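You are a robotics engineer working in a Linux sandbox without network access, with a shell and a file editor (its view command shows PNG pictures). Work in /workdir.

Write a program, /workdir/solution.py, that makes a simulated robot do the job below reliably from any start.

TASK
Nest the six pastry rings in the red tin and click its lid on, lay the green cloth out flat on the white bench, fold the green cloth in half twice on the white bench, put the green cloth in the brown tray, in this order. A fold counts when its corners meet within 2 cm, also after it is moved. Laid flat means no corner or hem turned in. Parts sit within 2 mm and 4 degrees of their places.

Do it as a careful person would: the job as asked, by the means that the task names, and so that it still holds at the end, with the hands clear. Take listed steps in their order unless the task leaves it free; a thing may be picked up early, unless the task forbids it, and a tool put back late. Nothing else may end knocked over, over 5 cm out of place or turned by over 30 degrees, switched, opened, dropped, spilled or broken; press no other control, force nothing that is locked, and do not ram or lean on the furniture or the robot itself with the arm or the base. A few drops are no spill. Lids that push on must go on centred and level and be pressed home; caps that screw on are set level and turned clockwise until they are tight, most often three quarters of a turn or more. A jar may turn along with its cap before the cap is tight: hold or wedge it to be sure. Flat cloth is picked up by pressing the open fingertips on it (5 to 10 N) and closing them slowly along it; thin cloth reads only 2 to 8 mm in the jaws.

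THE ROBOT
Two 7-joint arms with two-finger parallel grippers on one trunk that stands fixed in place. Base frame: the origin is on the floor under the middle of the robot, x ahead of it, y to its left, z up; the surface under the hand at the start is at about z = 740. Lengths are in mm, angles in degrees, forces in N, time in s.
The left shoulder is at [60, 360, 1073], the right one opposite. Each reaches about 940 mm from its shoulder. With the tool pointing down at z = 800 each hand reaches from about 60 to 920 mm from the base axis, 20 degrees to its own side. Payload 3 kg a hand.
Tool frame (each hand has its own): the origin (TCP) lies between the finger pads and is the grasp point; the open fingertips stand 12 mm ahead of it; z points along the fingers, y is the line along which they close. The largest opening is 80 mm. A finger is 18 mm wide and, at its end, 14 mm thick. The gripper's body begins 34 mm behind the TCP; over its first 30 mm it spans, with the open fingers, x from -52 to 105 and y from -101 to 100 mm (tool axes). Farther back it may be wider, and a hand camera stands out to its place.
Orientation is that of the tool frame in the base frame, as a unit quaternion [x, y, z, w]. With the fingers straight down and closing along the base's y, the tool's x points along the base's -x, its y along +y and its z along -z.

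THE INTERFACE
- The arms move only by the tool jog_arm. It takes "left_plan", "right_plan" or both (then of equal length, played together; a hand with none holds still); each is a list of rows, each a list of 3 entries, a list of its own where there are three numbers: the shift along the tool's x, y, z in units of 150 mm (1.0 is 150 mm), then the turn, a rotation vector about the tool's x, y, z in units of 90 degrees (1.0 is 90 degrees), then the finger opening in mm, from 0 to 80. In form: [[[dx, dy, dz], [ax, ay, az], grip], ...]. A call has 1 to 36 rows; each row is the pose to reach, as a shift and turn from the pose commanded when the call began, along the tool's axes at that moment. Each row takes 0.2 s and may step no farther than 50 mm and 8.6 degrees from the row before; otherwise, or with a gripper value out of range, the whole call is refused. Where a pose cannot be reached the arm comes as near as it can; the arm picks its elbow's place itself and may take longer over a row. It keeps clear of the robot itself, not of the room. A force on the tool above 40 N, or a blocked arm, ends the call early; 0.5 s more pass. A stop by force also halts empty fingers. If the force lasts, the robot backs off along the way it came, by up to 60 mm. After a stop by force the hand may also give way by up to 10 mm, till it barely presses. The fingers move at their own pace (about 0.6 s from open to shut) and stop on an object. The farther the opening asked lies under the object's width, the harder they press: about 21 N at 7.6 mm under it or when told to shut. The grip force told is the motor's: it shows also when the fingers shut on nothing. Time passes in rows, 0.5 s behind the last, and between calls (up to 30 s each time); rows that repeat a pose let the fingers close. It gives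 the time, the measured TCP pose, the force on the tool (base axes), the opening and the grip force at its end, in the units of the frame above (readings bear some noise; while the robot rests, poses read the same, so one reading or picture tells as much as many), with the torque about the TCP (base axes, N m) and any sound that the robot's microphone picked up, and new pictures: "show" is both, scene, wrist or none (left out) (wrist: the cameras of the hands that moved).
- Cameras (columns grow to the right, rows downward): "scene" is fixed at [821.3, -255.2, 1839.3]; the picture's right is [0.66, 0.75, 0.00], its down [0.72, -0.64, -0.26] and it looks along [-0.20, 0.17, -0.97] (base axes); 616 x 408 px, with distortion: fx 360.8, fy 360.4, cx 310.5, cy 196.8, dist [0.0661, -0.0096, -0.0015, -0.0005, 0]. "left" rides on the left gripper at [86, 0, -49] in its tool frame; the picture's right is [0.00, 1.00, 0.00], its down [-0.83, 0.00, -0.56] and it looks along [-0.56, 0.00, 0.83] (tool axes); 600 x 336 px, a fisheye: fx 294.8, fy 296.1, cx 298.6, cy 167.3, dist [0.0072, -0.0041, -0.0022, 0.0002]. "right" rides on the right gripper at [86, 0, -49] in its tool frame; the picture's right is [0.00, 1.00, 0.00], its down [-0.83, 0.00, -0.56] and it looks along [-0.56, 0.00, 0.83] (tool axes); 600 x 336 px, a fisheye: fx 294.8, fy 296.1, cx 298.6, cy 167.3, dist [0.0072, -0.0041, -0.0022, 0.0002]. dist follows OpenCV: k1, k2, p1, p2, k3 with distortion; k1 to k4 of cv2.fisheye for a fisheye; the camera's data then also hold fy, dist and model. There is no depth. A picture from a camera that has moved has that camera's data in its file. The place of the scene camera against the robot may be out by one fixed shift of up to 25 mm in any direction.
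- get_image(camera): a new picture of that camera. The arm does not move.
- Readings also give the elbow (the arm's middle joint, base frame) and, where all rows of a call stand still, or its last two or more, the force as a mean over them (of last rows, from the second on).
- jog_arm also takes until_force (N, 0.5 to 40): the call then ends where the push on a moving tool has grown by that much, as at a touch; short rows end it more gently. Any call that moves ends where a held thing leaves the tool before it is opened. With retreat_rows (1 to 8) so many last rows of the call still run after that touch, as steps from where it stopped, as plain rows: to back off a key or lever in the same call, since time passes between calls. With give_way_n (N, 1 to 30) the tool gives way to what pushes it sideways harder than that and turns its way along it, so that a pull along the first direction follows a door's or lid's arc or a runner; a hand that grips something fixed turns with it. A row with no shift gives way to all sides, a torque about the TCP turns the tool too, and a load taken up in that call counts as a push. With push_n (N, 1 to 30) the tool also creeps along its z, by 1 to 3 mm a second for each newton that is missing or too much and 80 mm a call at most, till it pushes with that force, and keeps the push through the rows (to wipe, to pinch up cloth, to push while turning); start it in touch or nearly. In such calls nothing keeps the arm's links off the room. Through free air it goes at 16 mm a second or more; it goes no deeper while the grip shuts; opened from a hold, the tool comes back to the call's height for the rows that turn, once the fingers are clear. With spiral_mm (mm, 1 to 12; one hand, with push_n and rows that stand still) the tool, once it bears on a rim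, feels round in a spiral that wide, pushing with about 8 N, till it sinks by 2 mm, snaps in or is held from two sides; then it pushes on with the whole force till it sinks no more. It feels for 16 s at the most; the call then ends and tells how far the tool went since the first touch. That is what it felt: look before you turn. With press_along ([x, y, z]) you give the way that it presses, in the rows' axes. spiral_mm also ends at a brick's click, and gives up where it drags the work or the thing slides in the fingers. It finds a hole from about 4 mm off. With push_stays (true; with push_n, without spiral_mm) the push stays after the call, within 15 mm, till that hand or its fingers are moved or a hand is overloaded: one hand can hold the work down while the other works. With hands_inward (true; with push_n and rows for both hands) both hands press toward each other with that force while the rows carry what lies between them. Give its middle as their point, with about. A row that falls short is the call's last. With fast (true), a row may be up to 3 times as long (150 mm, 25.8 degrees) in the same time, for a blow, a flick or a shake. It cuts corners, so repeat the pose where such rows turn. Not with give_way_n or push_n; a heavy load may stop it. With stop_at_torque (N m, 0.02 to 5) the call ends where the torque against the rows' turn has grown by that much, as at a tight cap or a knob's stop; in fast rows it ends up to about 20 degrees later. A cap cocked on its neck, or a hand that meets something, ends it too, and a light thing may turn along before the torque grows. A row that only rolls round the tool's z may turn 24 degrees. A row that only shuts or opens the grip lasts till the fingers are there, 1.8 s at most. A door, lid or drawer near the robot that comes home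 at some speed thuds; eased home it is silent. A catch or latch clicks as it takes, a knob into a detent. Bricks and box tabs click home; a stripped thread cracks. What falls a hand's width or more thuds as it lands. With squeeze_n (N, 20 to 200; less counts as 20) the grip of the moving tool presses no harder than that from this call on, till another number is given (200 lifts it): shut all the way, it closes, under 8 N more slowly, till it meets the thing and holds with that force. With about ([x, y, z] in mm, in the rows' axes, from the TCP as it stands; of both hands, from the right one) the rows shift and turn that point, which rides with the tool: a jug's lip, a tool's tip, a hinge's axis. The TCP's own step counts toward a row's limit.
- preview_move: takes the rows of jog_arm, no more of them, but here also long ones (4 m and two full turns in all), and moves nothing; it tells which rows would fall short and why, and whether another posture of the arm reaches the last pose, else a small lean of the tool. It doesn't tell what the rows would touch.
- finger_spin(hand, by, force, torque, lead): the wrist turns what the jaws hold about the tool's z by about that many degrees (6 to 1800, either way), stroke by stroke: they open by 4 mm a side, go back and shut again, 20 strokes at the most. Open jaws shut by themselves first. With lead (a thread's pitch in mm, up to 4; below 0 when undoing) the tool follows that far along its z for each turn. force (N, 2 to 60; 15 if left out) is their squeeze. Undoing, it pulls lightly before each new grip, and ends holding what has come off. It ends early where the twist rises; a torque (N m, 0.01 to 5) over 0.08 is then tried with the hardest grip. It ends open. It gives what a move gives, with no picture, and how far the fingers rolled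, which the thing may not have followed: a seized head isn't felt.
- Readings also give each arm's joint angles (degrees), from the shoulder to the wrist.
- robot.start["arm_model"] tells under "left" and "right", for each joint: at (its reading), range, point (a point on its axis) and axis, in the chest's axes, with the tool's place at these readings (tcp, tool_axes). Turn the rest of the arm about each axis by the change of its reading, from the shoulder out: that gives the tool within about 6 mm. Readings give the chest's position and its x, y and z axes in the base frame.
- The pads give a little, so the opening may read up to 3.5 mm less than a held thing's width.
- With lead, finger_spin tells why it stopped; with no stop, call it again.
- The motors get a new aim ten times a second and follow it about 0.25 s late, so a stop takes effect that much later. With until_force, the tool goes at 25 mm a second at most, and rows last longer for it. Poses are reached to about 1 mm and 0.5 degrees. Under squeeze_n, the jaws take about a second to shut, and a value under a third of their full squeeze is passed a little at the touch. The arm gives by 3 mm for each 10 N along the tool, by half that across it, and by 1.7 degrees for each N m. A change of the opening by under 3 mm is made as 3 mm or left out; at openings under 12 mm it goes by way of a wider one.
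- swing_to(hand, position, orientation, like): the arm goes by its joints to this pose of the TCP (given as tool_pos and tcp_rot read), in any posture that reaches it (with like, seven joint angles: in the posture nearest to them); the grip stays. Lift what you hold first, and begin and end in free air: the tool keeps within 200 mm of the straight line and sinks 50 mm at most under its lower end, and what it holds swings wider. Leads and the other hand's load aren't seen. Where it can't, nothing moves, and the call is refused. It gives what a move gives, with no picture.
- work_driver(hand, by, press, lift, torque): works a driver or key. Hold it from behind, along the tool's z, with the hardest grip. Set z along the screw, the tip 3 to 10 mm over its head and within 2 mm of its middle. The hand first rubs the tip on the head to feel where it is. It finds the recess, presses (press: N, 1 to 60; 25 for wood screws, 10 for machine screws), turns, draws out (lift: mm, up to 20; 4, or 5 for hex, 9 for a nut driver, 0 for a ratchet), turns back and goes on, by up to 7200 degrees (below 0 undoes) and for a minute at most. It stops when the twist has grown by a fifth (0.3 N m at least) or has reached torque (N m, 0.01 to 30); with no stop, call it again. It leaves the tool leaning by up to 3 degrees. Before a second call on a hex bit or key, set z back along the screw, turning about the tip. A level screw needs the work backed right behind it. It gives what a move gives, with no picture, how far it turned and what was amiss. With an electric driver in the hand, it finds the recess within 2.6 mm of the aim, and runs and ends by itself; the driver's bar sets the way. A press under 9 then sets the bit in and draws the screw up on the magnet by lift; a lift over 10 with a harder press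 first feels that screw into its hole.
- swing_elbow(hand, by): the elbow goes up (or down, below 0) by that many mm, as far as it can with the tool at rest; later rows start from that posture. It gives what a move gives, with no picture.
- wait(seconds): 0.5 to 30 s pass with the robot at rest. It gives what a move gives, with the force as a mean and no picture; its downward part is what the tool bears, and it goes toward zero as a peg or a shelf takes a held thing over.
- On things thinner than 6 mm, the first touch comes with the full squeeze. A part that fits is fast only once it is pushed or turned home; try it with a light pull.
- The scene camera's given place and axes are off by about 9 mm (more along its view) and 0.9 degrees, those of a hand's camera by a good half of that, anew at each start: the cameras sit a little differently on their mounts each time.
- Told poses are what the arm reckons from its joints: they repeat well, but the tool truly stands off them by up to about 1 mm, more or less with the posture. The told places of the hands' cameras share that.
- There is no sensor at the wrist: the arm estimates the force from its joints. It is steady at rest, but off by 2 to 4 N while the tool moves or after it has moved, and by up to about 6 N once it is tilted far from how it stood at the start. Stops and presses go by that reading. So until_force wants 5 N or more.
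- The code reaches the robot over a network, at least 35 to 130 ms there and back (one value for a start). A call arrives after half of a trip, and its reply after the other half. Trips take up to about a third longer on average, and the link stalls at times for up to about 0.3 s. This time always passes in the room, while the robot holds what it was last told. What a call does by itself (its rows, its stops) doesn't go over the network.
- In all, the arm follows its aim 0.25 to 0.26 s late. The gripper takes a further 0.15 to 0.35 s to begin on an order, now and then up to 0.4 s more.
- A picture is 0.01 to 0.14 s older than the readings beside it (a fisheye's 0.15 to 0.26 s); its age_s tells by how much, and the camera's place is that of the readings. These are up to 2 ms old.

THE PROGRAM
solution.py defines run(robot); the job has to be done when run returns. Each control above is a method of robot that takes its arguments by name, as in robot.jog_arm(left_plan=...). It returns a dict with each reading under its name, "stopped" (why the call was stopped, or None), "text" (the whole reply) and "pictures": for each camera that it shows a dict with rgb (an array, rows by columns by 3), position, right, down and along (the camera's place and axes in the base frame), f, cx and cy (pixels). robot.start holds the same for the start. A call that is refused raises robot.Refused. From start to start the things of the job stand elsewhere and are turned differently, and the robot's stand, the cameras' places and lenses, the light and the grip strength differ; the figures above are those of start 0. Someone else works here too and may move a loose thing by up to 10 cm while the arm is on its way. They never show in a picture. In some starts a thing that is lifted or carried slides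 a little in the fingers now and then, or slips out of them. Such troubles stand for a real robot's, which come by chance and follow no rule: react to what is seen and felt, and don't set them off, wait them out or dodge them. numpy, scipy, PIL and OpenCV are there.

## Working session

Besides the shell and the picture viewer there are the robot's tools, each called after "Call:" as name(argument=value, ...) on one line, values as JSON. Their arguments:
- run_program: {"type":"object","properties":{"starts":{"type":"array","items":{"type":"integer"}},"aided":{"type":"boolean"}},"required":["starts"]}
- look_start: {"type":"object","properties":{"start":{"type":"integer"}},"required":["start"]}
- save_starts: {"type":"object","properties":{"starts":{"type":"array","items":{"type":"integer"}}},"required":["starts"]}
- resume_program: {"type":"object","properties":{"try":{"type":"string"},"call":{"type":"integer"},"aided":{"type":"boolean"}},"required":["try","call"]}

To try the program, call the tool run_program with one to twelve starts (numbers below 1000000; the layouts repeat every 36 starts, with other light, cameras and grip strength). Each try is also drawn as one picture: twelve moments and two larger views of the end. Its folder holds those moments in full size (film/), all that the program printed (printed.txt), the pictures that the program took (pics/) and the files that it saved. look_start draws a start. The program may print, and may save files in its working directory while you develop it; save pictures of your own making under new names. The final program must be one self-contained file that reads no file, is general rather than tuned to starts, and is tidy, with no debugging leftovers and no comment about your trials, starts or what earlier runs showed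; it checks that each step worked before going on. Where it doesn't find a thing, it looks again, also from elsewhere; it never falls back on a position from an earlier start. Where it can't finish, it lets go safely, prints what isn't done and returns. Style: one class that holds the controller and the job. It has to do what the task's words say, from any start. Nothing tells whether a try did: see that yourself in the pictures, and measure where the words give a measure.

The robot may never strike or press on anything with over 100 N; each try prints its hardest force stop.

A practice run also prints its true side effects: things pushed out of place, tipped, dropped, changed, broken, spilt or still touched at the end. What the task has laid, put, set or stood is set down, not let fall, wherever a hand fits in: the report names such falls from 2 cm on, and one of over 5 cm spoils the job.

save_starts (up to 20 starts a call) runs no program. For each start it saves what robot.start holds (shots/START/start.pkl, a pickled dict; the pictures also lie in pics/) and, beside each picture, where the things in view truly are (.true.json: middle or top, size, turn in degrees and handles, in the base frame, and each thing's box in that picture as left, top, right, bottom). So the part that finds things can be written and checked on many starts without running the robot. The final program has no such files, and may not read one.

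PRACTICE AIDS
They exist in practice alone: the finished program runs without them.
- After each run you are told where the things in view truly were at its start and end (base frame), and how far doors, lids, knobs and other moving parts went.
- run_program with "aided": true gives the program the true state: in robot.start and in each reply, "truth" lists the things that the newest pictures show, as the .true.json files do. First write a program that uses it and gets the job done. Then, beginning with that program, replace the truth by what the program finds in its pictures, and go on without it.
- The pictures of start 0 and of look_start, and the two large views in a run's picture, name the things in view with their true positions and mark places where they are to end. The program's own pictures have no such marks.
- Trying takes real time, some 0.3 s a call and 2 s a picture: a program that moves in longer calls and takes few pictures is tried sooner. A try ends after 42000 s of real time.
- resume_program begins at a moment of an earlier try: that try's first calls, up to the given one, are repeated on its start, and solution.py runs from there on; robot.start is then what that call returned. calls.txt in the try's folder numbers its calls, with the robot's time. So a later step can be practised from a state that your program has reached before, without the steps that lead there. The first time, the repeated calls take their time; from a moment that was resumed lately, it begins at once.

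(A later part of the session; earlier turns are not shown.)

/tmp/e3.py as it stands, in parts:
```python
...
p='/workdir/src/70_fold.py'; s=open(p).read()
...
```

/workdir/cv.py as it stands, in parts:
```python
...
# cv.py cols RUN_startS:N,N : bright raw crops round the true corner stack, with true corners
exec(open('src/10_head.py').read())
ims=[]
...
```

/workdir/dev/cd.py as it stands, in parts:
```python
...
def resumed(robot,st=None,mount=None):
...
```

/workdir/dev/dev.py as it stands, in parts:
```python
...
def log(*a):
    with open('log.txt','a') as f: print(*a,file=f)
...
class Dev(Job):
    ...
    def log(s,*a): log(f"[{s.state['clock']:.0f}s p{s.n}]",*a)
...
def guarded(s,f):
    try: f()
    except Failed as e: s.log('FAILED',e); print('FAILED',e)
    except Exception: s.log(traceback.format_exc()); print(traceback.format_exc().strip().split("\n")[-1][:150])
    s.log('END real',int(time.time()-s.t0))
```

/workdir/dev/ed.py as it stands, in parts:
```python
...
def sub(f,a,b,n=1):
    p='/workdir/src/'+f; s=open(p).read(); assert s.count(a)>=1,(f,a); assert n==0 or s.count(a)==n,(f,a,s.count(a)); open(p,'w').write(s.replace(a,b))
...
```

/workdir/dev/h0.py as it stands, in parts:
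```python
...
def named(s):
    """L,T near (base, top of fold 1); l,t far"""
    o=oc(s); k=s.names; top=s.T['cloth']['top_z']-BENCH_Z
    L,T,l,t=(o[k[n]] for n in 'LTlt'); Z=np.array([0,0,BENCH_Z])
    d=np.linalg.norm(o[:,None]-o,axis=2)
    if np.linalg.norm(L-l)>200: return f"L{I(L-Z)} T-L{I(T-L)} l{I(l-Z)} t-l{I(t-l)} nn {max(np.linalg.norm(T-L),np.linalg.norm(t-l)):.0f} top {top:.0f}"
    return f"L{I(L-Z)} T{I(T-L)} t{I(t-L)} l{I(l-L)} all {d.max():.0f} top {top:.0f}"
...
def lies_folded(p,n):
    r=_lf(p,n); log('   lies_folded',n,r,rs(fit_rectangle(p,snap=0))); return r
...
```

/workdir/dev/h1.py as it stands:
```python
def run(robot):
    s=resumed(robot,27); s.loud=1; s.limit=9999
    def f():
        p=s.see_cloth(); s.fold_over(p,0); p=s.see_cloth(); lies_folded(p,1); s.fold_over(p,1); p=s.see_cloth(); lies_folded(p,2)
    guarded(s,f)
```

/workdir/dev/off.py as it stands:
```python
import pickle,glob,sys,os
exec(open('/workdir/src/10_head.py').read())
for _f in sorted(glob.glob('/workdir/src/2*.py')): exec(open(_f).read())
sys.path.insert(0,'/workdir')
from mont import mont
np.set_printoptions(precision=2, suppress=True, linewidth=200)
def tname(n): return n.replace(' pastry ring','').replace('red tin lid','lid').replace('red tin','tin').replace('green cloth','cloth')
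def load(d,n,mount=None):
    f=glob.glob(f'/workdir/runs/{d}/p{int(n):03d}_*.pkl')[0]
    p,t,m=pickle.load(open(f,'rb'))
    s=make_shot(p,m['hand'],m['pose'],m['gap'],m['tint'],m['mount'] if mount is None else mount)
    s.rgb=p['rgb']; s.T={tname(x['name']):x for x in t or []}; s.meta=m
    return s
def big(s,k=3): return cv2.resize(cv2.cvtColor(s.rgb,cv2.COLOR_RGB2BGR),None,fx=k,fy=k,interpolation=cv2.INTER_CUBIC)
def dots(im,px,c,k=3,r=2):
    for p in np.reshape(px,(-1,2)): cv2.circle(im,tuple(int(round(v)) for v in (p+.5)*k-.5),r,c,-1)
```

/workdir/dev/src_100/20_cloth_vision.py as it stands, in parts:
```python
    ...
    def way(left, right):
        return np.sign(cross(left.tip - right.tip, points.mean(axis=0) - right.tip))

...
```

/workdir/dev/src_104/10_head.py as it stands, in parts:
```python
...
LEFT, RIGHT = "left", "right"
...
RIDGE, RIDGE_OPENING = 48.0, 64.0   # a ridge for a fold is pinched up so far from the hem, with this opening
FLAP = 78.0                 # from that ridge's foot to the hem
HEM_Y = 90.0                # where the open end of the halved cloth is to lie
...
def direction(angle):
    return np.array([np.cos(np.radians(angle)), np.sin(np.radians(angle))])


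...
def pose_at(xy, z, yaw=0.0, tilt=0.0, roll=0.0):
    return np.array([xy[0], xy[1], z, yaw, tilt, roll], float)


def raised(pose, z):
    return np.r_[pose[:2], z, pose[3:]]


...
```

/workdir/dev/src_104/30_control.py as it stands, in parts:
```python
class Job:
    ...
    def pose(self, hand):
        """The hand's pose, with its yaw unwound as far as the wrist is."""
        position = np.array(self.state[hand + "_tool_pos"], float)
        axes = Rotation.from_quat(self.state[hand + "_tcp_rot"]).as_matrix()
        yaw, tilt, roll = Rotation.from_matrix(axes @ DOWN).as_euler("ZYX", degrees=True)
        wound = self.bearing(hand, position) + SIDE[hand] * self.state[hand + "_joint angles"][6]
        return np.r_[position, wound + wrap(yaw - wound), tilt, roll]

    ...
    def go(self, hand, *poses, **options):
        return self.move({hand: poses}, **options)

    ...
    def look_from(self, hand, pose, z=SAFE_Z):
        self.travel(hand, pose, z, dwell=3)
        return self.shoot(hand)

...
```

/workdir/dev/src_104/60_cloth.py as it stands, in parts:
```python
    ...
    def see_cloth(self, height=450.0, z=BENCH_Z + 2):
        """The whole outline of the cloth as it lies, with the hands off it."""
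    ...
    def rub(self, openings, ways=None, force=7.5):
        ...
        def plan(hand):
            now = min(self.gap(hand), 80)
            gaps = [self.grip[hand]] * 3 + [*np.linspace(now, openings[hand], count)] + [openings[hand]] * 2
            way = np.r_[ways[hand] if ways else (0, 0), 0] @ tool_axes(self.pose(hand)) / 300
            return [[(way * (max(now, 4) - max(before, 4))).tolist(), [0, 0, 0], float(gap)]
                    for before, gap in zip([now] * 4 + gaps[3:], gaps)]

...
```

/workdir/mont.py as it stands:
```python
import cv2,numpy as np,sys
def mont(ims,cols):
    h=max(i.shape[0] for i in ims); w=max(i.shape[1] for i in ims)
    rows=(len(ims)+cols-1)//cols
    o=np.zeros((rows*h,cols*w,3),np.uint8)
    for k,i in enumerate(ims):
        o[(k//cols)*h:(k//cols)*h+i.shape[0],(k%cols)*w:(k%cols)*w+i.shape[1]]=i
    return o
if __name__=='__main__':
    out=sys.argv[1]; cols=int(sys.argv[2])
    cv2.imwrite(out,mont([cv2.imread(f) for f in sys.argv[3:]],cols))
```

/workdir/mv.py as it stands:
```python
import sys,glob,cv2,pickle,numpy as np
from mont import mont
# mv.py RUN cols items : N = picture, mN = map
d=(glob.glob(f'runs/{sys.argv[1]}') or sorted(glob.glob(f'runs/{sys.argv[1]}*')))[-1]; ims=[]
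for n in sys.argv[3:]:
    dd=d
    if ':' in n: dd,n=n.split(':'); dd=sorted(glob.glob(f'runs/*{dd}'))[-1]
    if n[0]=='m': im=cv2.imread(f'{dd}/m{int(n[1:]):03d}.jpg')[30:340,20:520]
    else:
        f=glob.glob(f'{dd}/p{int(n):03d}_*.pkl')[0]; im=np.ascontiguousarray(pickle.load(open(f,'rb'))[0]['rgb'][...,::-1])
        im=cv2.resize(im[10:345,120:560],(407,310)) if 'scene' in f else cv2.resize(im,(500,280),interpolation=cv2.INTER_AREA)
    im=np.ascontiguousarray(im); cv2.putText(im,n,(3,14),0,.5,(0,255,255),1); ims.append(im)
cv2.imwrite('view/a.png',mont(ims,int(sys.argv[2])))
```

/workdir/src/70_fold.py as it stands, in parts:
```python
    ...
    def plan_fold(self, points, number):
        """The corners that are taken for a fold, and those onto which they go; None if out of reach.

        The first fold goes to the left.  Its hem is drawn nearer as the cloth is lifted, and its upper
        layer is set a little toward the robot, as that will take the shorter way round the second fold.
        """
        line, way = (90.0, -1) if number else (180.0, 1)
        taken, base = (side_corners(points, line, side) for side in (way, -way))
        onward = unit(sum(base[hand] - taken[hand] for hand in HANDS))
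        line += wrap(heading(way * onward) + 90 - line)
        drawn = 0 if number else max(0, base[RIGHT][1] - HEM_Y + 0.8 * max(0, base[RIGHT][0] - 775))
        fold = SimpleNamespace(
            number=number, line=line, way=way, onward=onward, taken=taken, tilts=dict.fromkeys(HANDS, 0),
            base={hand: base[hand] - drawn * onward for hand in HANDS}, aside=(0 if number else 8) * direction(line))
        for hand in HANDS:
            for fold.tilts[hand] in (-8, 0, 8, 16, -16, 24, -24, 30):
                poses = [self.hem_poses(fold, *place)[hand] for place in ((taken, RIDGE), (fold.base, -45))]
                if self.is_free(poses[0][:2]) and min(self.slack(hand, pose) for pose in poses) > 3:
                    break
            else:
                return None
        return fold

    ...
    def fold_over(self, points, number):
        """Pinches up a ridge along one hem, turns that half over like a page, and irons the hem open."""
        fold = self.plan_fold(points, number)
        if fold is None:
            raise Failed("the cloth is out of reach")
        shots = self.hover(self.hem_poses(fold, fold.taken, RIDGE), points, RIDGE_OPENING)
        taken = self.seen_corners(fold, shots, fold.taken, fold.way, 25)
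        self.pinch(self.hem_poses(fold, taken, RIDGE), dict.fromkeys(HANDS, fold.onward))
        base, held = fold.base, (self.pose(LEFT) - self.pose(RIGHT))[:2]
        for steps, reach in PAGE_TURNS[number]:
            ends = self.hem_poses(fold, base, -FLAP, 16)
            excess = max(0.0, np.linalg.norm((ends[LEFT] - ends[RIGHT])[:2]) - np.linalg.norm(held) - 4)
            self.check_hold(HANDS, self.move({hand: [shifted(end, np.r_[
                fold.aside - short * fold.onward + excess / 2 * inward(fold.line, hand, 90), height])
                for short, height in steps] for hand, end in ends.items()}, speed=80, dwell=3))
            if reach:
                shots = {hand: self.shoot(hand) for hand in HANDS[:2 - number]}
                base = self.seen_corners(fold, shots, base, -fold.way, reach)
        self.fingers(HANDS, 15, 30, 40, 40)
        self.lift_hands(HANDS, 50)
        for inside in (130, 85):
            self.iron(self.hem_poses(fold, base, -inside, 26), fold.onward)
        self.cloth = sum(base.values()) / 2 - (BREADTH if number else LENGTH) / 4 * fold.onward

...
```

```bash
cd /workdir && cp -r src dev/src_104; cut -c1-230 runs/104_start27/log.txt
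```

```text
[705s p2] cloth_outline area 172 (409,-181 a95 b1) (759,-191 a94 b4) (769,300 a87 b3) (417,304 a95 b1)
      mid [588.7  58. ] ax 89 L [490.9 485.9] B [351.5 350.2] rough 7 blunt 4
      own [[762,-187,743],[411,-181,750],[416,306,746],[769,301,744]] nn 353 all 602 open 0.98 top 750
[705s p3] plan 0 ({'left': -8, 'right': 8}, 179)
   corner p4 left [ 418.1 -180.1] moved [8.9 1.4] true-seen [-7.1 -0.9] z750 a107
   corner p5 right [ 761. -189.] moved [1.7 1.8] true-seen [1. 2.] z743 a93
[716s p6]   ends [ 418.1 -180.1] [ 761. -189.] gaps 63.8 64.0 L[416,306,6] T-L[-5,-487,4] l[769,301,4] t-l[-7,-488,-1] nn 488 top 10
[722s p6] touch left z 756.0 Fz 0 right z 755.4 Fz 1
[728s p6] pinch left [ 438.5 -104.5  755.6   -1.    -8.    -0.4] Fz 9 gap 7.0 right [ 745.3 -110.1  755.   179.     8.2    0.5] Fz 10 gap 3.3
   corner p7 left [407.8 114.3] moved [-5.8 19.8] true-seen [-3.8  3.7] z746 a102
   corner p8 right [754.6 111.8] moved [-10.5  21.8] true-seen [ 1.4 -2.8] z744 a84
[734s p9]   ends [407.8 114.3] [754.6 111.8] gaps 2.6 3.1 L[404,118,6] T-L[-2,-289,112] l[756,109,4] t-l[-7,-281,130] nn 310 top 159
   corner p10 left [406.6 115.7] moved [-1.2  1.4] true-seen [-2.6  2.3] z746 a102
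   corner p11 right [754.5 110.8] moved [-0.1 -1. ] true-seen [ 1.5 -1.8] z744 a88
[738s p12]   ends [406.6 115.7] [754.5 110.8] gaps 2.6 3.1 L[404,118,6] T-L[-9,-143,29] l[756,109,4] t-l[-16,-138,55] nn 149 top 78
   corner p13 left [404.7 117. ] moved [-1.9  1.2] true-seen [-1.7  4. ] z746 a104
   corner p14 right [754.4 111.4] moved [-0.1  0.6] true-seen [ 1.6 -2.4] z744 a87
[741s p15]   ends [404.7 117. ] [754.4 111.4] gaps 2.6 3.1 L[403,121,6] T-L[-9,-117,-2] l[756,109,4] t-l[-14,-108,16] nn 117 top 39
[752s p15] touch left z 756.6 Fz 2 right z 756.1 Fz 2
[764s p16]   ironed L[406,121,4] T-L[-8,5,2] l[759,102,1] t-l[-16,13,14] nn 25 top 16
[770s p16] touch left z 756.6 Fz 1 right z 756.0 Fz 3
[778s p17]   ironed L[404,117,3] T-L[-9,3,2] l[761,98,1] t-l[-13,19,3] nn 23 top 16
[778s p17] fold_over 
[778s p18] MARK fold1 L[404,117,3] T-L[-9,3,2] l[761,98,1] t-l[-13,19,3] nn 23 top 16
[789s p19] cloth_outline area 90 (389,-125 a88 b3) (753,-136 a85 b3) (746,115 a107 b2) (395,119 a90 b2)
      mid [570.9  -6.4] ax -1 L [364.3 350.9] B [250.8 244.3] rough 11 blunt 3
      own [[748,117,744],[395,120,745],[404,117,743],[761,98,741]] nn 23 all 367 open 0.51 top 756
   lies_folded 1 True mid [572.7  -8.5] ax -1 L [359.1 366. ] B [250.2 245.9] rough 10 blunt 11
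[789s p19] plan 1 ({'left': -8, 'right': -8}, 89)
   corner p20 left [743.9 117.8] moved [-2.1  2.7] true-seen [ 4.1 -0.8] z744 a111
   corner p21 right [ 746.3 -132.5] moved [-7.  3.] true-seen [ 14.7 230.5] z741 a82
[797s p22]   ends [743.9 117.8] [ 746.3 -132.5] gaps 64.0 64.0 L[404,117,3] T-L[-9,3,2] l[761,98,1] t-l[-13,19,3] nn 23 top 16
[802s p22] touch left z 757.3 Fz 0 right z 760.0 Fz 1
[808s p22] pinch left [668.3  99.2 756.2 -91.3  -7.9   0.6] Fz 10 gap 9.2 right [ 670.9 -111.2  755.8   88.9   -8.2   -0.8] Fz 11 gap 4.0
   corner p23 left [405.4 106.5] moved [ 10.2 -12.9] true-seen [-3.4  0.5] z745 a98
[812s p24]   ends [405.4 106.5] [ 399.3 -137.7] gaps 8.8 3.3 L[411,106,3] T-L[-9,1,2] l[609,47,25] t-l[-82,66,-8] nn 106 top 62
   corner p25 left [408.4 106.1] moved [ 3.  -0.5] true-seen [-2.4  0.9] z745 a97
[814s p26]   ends [408.4 106.1] [ 402.3 -138.1] gaps 8.8 3.3 L[415,105,4] T[-9,2,1] t[97,-4,2] l[184,-75,21] all 209 top 46
[829s p26] touch left z 758.6 Fz 0 right z 760.1 Fz 4
[841s p27]   ironed L[420,102,2] T[-9,1,2] t[67,-5,18] l[169,-88,20] all 200 top 36
[848s p27] touch left z 758.4 Fz 1 right z 757.7 Fz 2
[860s p28]   ironed L[426,100,2] T[-9,3,2] t[-3,9,9] l[169,-82,19] all 198 top 31
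[860s p28] fold_over 
[860s p29] MARK fold2 L[426,100,2] T[-9,3,2] t[-3,9,9] l[169,-82,19] all 198 top 31
[869s p30] cloth_outline area 44 (397,-142 a100 b1) (550,-158 a98 b3) (612,33 a119 b3) (587,88 a121 b2) (420,111 a89 b5) (380,-88 a133 b2)
      mid [495.4 -27. ] ax 80 L [247.5 253.9] B [196.9 154. ] rough 20 blunt 19
      own [[423,109,751],[417,103,744],[426,100,742],[595,18,761]] nn 189 all 198 open 0.26 top 771
   lies_folded 2 False mid [490.  -26.9] ax 77 L [247.5 250.2] B [197.  170.6] rough 14 blunt 19
[869s p30] END real 547
```

```bash
cd /workdir && python3 mv.py 104_start27 3 7 8 10 11 13 14 19 20 21 23 25 30
```

```text
(no output)
```

View /workdir/view/a.png

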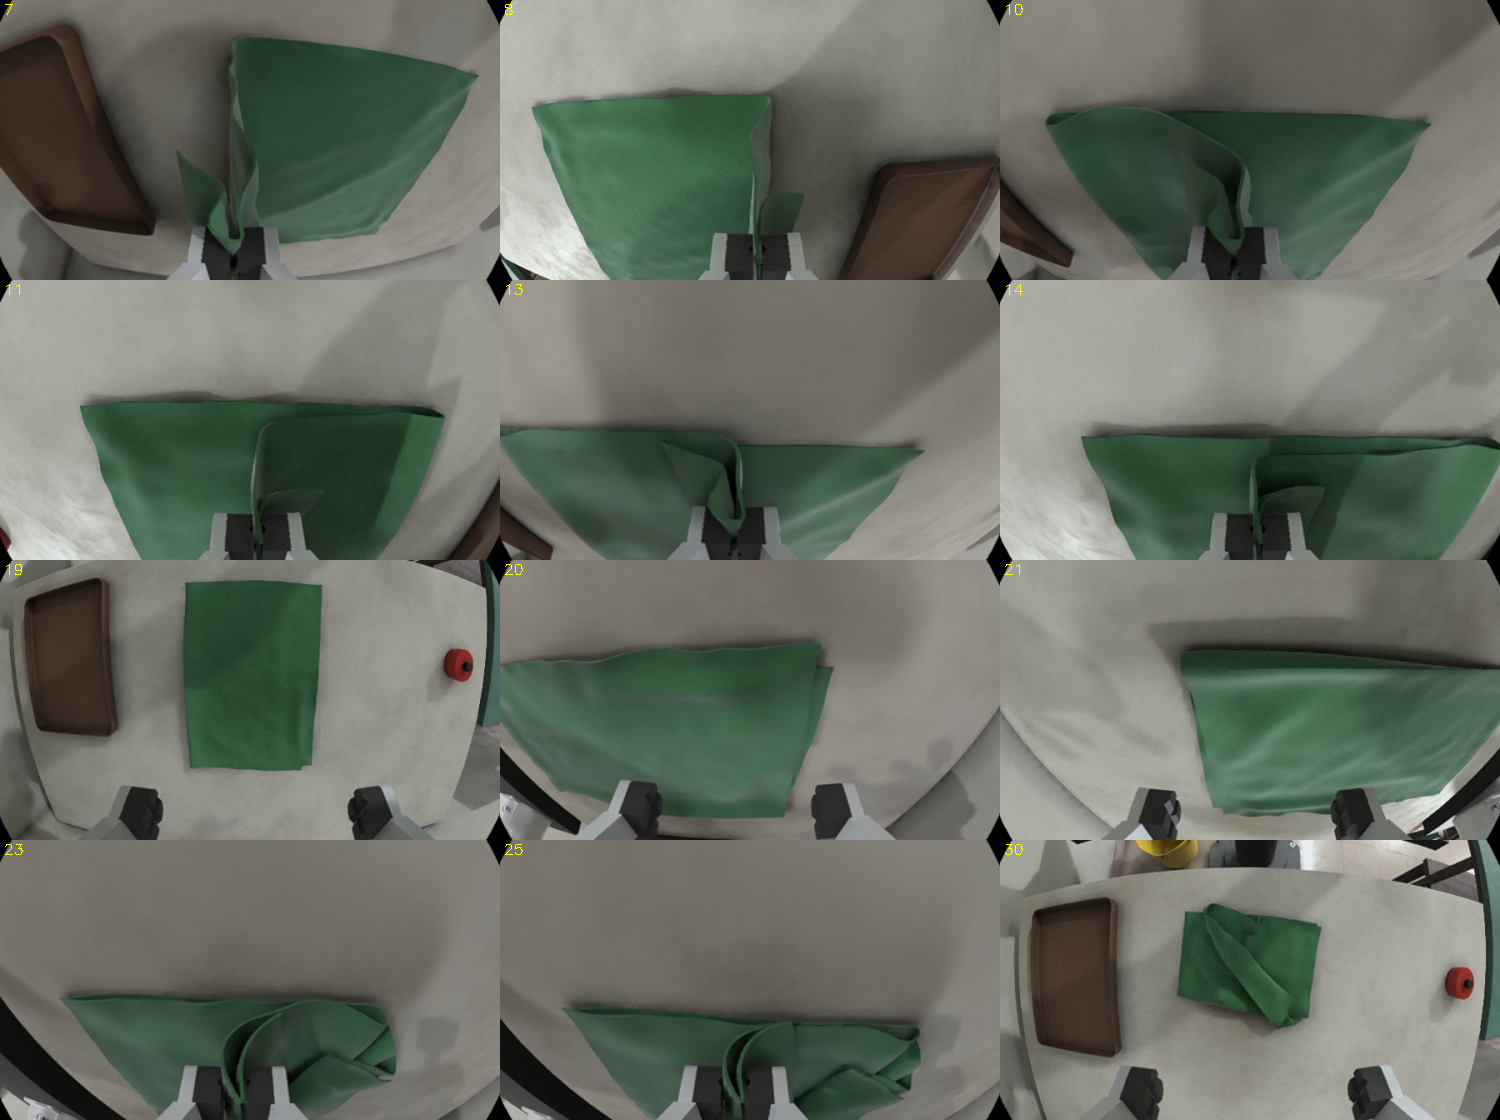

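```bash
cd /workdir && cat > /tmp/h2.py <<'EOF'
import pickle,glob,re,os,numpy as np
def I(v): return str(np.round(v).astype(int).tolist()).replace(' ','')
def oc(d,n):
    t=pickle.load(open(glob.glob(f'{d}/p{int(n):03d}_*.pkl')[0],'rb'))[1]
    return np.array([x for x in t if 'cloth' in x['name']][0]['own_corners'])
for d in sorted(glob.glob('/workdir/runs/103_start*')):
    L=open(d+'/log.txt').read().split('\n'); k=None; out=[]
    for l in L:
        m=re.match(r'\[(\d+)s p(\d+)\] (MARK flat|MARK fold1|  ends|  ironed|MARK fold2|MARK stowed|pinch left.*right)(.*)',l)
        if not m: continue
        if m[3].startswith('pinch'): g=re.findall(r'gap ([\d.]+)',l); continue
        o=oc(d,m[2])
        if m[3]=='MARK flat':
            f=lambda v:int(np.argmax(o[:,:2]@np.array(v))); k=[f([-1,-1]),f([-1,1]),f([1,-1]),f([1,1])]; out=[]; continue
        A,T,a,t=o[k]
        out.append(f"   {m[3].strip()[-6:]:6} L{I(A-[0,0,740])} T-L{I(T-A)} l-L{I(a-A)} t-l{I(t-a)} {m[4][:6] if 'MARK' in m[3] else ''}")
        if m[3]=='MARK fold2' and m[4].startswith(' [['): print(d[-7:],g); print('\n'.join(out)); out=[]
EOF
python3 /tmp/h2.py
```

```text
_start3 ['4.0', '3.0']
    fold1 L[406,190,1] T-L[5,4,7] l-L[344,31,1] t-l[-9,-10,1]  [750.
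   ends   L[406,190,1] T-L[5,4,7] l-L[344,31,1] t-l[-9,-10,1] 
   ends   L[406,188,1] T-L[5,4,7] l-L[130,17,9] t-l[-8,-5,13] 
   ends   L[405,189,1] T-L[5,5,7] l-L[113,13,7] t-l[-14,-4,4] 
   ironed L[403,188,1] T-L[4,5,4] l-L[20,12,20] t-l[-26,-8,-13] 
   ironed L[406,190,1] T-L[5,4,4] l-L[17,12,12] t-l[-22,-8,-4] 
    fold2 L[406,190,1] T-L[5,4,4] l-L[17,12,12] t-l[-22,-8,-4]  [[5,4
start38 ['3.8', '4.5']
    fold1 L[453,118,5] T-L[8,1,7] l-L[346,24,-4] t-l[-22,-4,5]  [799.
    fold1 L[453,118,5] T-L[4,3,2] l-L[346,24,-4] t-l[-22,-4,5]  pat [
   ends   L[453,118,5] T-L[4,3,2] l-L[346,24,-4] t-l[-22,-4,5] 
   ends   L[439,113,-1] T-L[3,3,5] l-L[163,14,17] t-l[-25,-2,10] 
   ends   L[437,112,-2] T-L[3,4,6] l-L[129,13,10] t-l[-28,-2,6] 
   ironed L[435,113,-2] T-L[1,1,2] l-L[7,6,17] t-l[0,-2,-2] 
   ironed L[440,115,-1] T-L[0,0,2] l-L[4,8,13] t-l[-3,-6,-10] 
    fold2 L[440,115,-1] T-L[0,0,2] l-L[4,8,13] t-l[-3,-6,-10]  [[4,8
start44 ['4.3', '4.6']
    fold1 L[408,202,3] T-L[11,-14,23] l-L[355,-27,-2] t-l[-18,5,15]  [763.
    fold1 L[412,204,1] T-L[7,-5,10] l-L[351,-29,0] t-l[-18,5,15]  pat [
   ends   L[412,204,1] T-L[7,-5,10] l-L[351,-29,0] t-l[-18,5,15] 
   ends   L[415,203,2] T-L[7,-5,9] l-L[124,-22,9] t-l[-11,15,32] 
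   ends   L[415,203,2] T-L[6,-6,10] l-L[109,-22,6] t-l[-24,17,19] 
   ironed L[403,195,1] T-L[2,-6,10] l-L[40,-24,31] t-l[-30,24,-15] 
   ironed L[383,187,1] T-L[2,-5,9] l-L[6,-15,25] t-l[1,17,-15] 
    fold2 L[383,187,1] T-L[2,-5,9] l-L[6,-15,25] t-l[1,17,-15]  [[7,2
start49 ['4.0', '4.4']
    fold1 L[376,183,3] T-L[15,-49,-1] l-L[353,-18,5] t-l[-11,1,-1]  [718.
   ends   L[376,183,3] T-L[15,-49,-1] l-L[353,-18,5] t-l[-11,1,-1] 
   ends   L[375,181,4] T-L[15,-49,-2] l-L[209,-60,-3] t-l[-89,61,40] 
   ends   L[375,181,4] T-L[15,-49,-2] l-L[189,-65,11] t-l[-98,69,11] 
   ironed L[372,179,4] T-L[16,-50,-2] l-L[165,-82,21] t-l[-145,86,-14] 
   ironed L[376,180,3] T-L[16,-51,-1] l-L[159,-98,20] t-l[-139,105,-14] 
    fold2 L[376,180,3] T-L[16,-51,-1] l-L[159,-98,20] t-l[-139,105,-14]  [[-16
start52 ['2.9', '3.6']
    fold1 L[439,186,11] T-L[9,-2,-4] l-L[352,26,-5] t-l[-24,-24,29]  [791.
    fold1 L[438,186,10] T-L[10,-1,-4] l-L[353,26,-4] t-l[-24,-24,29]  pat [
   ends   L[438,186,10] T-L[10,-1,-4] l-L[353,26,-4] t-l[-24,-24,29] 
   ends   L[435,182,10] T-L[9,0,-3] l-L[129,15,28] t-l[-11,-18,19] 
   ends   L[435,183,10] T-L[9,-1,-2] l-L[90,3,16] t-l[-12,-17,18] 
   ironed L[438,187,5] T-L[7,-4,-1] l-L[-5,-6,4] t-l[-3,-12,-8] 
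   ironed L[444,188,5] T-L[7,-4,-1] l-L[-8,-7,2] t-l[-1,-9,-6] 
    fold2 L[444,188,5] T-L[7,-4,-1] l-L[-8,-7,2] t-l[-1,-9,-6]  [[1,9
start65 ['11.9', '8.4']
    fold1 L[398,187,1] T-L[24,-20,31] l-L[356,4,0] t-l[-13,-1,7]  [754.
    fold1 L[397,187,1] T-L[27,-18,21] l-L[355,5,0] t-l[-13,-1,7]  pat [
   ends   L[397,187,1] T-L[27,-18,21] l-L[355,5,0] t-l[-13,-1,7] 
   ends   L[392,189,1] T-L[25,-21,22] l-L[252,-111,0] t-l[-121,106,29] 
   ends   L[393,189,1] T-L[24,-22,23] l-L[219,-93,0] t-l[-120,87,14] 
   ironed L[396,184,1] T-L[18,-21,23] l-L[203,-133,0] t-l[-167,122,40] 
   ironed L[393,180,1] T-L[2,-28,22] l-L[198,-140,6] t-l[-180,138,-4] 
    fold2 L[393,180,1] T-L[2,-28,22] l-L[198,-140,6] t-l[-180,138,-4]  [[18,
start68 ['4.5', '6.6']
    fold1 L[420,181,1] T-L[8,5,2] l-L[351,13,0] t-l[-14,2,17]  [771.
   ends   L[420,181,1] T-L[8,5,2] l-L[351,13,0] t-l[-14,2,17] 
   ends   L[422,172,1] T-L[8,5,2] l-L[128,9,31] t-l[7,-7,13] 
   ends   L[422,172,1] T-L[5,3,2] l-L[105,3,21] t-l[4,-7,14] 
   ironed L[426,174,1] T-L[2,1,1] l-L[-12,-14,17] t-l[2,13,-17] 
   ironed L[430,175,1] T-L[3,2,1] l-L[-16,-13,7] t-l[2,14,-6] 
    fold2 L[430,175,1] T-L[3,2,1] l-L[-16,-13,7] t-l[2,14,-6]  [[3,2
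```

```bash
cd /workdir && cat > /tmp/e3.py <<'EOF'
exec(open('/workdir/dev/ed.py').read())
sub('10_head.py',"FLAP = 78.0                 # from that ridge's foot to the hem","FLAPS = (90.0, 78.0)        # for each fold, how far the hem reaches from that ridge once it is ironed open")
sub('70_fold.py',"-FLAP, 16)","-FLAPS[number], 17)")
sub('70_fold.py',"aside=(0 if number else 8) * direction(line)","aside=(0 if number else 6) * direction(line)")
sub('60_cloth.py',"            return [[(way * (max(now, 4) - max(before, 4))).tolist(), [0, 0, 0], float(gap)]","            least = 0 if openings[hand] else 4\n            return [[(way * (max(now, least) - max(before, least))).tolist(), [0, 0, 0], float(gap)]")
EOF
python3 /tmp/e3.py
cat > dev/h1.py <<'EOF'
def profile(s,tag):
    o=oc(s); L=o[s.names['L']]; keep=s.pose(LEFT),s.grip[LEFT]; s.grip[LEFT]=80.
    p=pose_at(L[:2]+[85,8],800,-90,-10); n=s.look_from(LEFT,p,z=815).n
    s.go(LEFT,raised(s.pose(LEFT),820)); s.log('PROFILE',tag,n,named(s))
_iron=Dev.iron
def iron(s,poses,way):
    second=len(poses)==2 and way[0]<-.7
    if second and not getattr(s,'did',0): s.did=1; profile(s,'released')
    _iron(s,poses,way)
    if second: profile(s,'ironed')
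Dev.iron=iron
def run(robot):
    s=resumed(robot,27); s.loud=1; s.limit=9999
    def f():
        p=s.see_cloth(); s.fold_over(p,0); p=s.see_cloth(); lies_folded(p,1); s.fold_over(p,1); p=s.see_cloth(); lies_folded(p,2)
    guarded(s,f)
EOF
./build.sh dev/cd.py dev/h0.py dev/h1.py
```

```text
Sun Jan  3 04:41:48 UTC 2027
```

Call:
resume_program(try="056_start27", call=385, aided=true)

```text
start 27: the program ran to its end; ended at 878 s after 100 calls; force stops 0; side effects: none; picture: runs/105_start27/film.png
truly, at the start (base frame, mm): red tin middle [520.0, 266.0, 750.0], turned -20.0 degrees; purple pastry ring middle [623.0, 287.0, 755.0], turned 5.0 degrees; green pastry ring middle [376.0, 263.0, 755.0], turned -68.0 degrees; yellow pastry ring middle [446.0, 399.0, 755.0], turned -130.0 degrees; orange pastry ring middle [666.0, 416.0, 755.0], turned 42.0 degrees; pink pastry ring middle [537.0, 479.0, 755.0], turned 57.0 degrees; teal pastry ring middle [602.0, 146.0, 755.0], turned 48.0 degrees; red tin lid middle [747.0, 204.0, 764.0], turned -171.0 degrees; green cloth middle [585.0, -75.0, 760.0], its own corners [[497.0, 20.0, 741.0], [618.0, -23.0, 741.0], [642.0, -65.0, 760.0], [501.0, -171.0, 742.0]], 22% lying open; white bench top [660.0, -10.0, 740.0], turned -90.0 degrees; shift tray top [520.0, -410.0, 744.0], turned -90.0 degrees; brown tray middle [520.0, -410.0, 755.0], turned -90.0 degrees
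truly, at the end (base frame, mm): red tin middle [523.0, 465.0, 750.0], turned -26.0 degrees; red tin lid middle [523.0, 465.0, 774.0], turned -176.0 degrees; green cloth middle [478.0, -28.0, 745.0], its own corners [[394.0, 91.0, 745.0], [399.0, 109.0, 750.0], [411.0, 105.0, 742.0], [577.0, -26.0, 753.0]], 26% lying open; white bench top [660.0, -10.0, 740.0], turned -90.0 degrees; shift tray top [520.0, -410.0, 744.0], turned -90.0 degrees
[778] fold1 L[395,106,3] T-L[-11,4,9] l[753,91,1] t-l[-16,22,4] nn 27 top 16
[870] fold2 L[411,105,2] T-L[-12,4,8] l[577,-26,13] t-l[-183,117,-8] nn 217 top 29
```

```bash
cd /workdir; grep -v "corner p\|^      \|touch" runs/105_start27/log.txt | cut -c1-200
```

```text
[705s p2] cloth_outline area 172 (409,-181 a95 b1) (759,-190 a94 b4) (769,300 a86 b4) (417,304 a96 b1)
[705s p3] plan 0 ({'left': -8, 'right': 8}, 179)
[716s p6]   ends [ 418.1 -180.2] [ 761.1 -188.9] gaps 63.8 64.0 L[416,306,6] T-L[-5,-487,4] l[769,301,4] t-l[-7,-488,-1] nn 488 top 10
[728s p6] pinch left [ 438.9 -105.3  755.6   -1.    -8.2   -0.4] Fz 10 gap 2.6 right [ 747.1 -110.9  755.1  178.6    8.1    0.2] Fz 9 gap 8.6
[734s p9]   ends [397.4  97.9] [744.5 100.7] gaps 2.6 2.9 L[395,101,7] T-L[8,-278,106] l[746,99,4] t-l[7,-279,126] nn 306 top 160
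[738s p12]   ends [399.1 103.1] [744.  101.4] gaps 2.6 2.9 L[395,101,7] T-L[-8,-154,28] l[746,99,4] t-l[-10,-144,47] nn 157 top 79
[740s p15]   ends [399.4 104.8] [743.8 101.7] gaps 2.6 2.9 L[394,103,6] T-L[-6,-129,9] l[746,99,4] t-l[-9,-113,13] nn 129 top 41
[760s p16]   ironed L[396,106,5] T-L[-2,-57,12] l[749,95,1] t-l[-18,-56,22] nn 63 top 27
[778s p17]   ironed L[395,106,3] T-L[-11,4,9] l[753,91,1] t-l[-16,22,4] nn 27 top 16
[778s p17] fold_over 
[778s p18] MARK fold1 L[395,106,3] T-L[-11,4,9] l[753,91,1] t-l[-16,22,4] nn 27 top 16
[789s p19] cloth_outline area 90 (382,-134 a89 b4) (747,-141 a81 b3) (734,110 a134 b9) (382,111 a89 b2)
   lies_folded 1 True mid [566.  -14.7] ax -1 L [356.9 369.9] B [251.  249.2] rough 14 blunt 17
[789s p19] plan 1 ({'left': -8, 'right': -8}, 89)
[797s p22]   ends [733.  112.8] [ 739.9 -139.1] gaps 64.0 64.0 L[395,106,3] T-L[-11,4,9] l[753,91,1] t-l[-16,22,4] nn 27 top 16
[808s p22] pinch left [657.2  94.4 756.1 -90.7  -7.8   0.2] Fz 9 gap 10.3 right [ 665.1 -118.7  755.8   89.3   -7.9   -0.5] Fz 11 gap 3.7
[812s p24]   ends [383.5  93.9] [ 384.3 -150.4] gaps 10.3 3.7 L[401,101,3] T-L[-12,4,9] l[609,33,1] t-l[-95,71,11] nn 119 top 61
[815s p26]   ends [388.   94.8] [ 388.8 -149.5] gaps 10.3 3.7 L[405,103,3] T-L[-12,4,10] l[587,15,4] t-l[-93,75,4] nn 120 top 45
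[827s p29] PROFILE released 28 L[405,103,3] T-L[-12,4,9] l[587,14,4] t-l[-85,77,8] nn 115 top 34
[845s p30]   ironed L[409,104,3] T-L[-13,4,9] l[585,-6,6] t-l[-153,87,33] nn 179 top 44
[848s p33] PROFILE ironed 32 L[409,104,3] T-L[-13,4,9] l[585,-6,6] t-l[-153,87,33] nn 179 top 44
[866s p34]   ironed L[411,105,2] T-L[-12,4,8] l[577,-26,13] t-l[-183,117,-8] nn 217 top 29
[870s p37] PROFILE ironed 36 L[411,105,2] T-L[-12,4,8] l[577,-26,13] t-l[-183,117,-8] nn 217 top 29
[870s p37] fold_over 
[870s p38] MARK fold2 L[411,105,2] T-L[-12,4,8] l[577,-26,13] t-l[-183,117,-8] nn 217 top 29
[878s p39] cloth_outline area 45 (368,-134 a89 b3) (537,-157 a94 b5) (577,-25 a144 b12) (571,88 a94 b4) (397,108 a91 b3)
   lies_folded 2 True mid [474.  -24.8] ax 84 L [249.6 245.7] B [180.9 181.9] rough 12 blunt 12
[878s p39] END real 674
```

```bash
cd /workdir && python3 mv.py 105_start27 3 7 8 13 14 19 20 23 25 28
```

```text
(no output)
```

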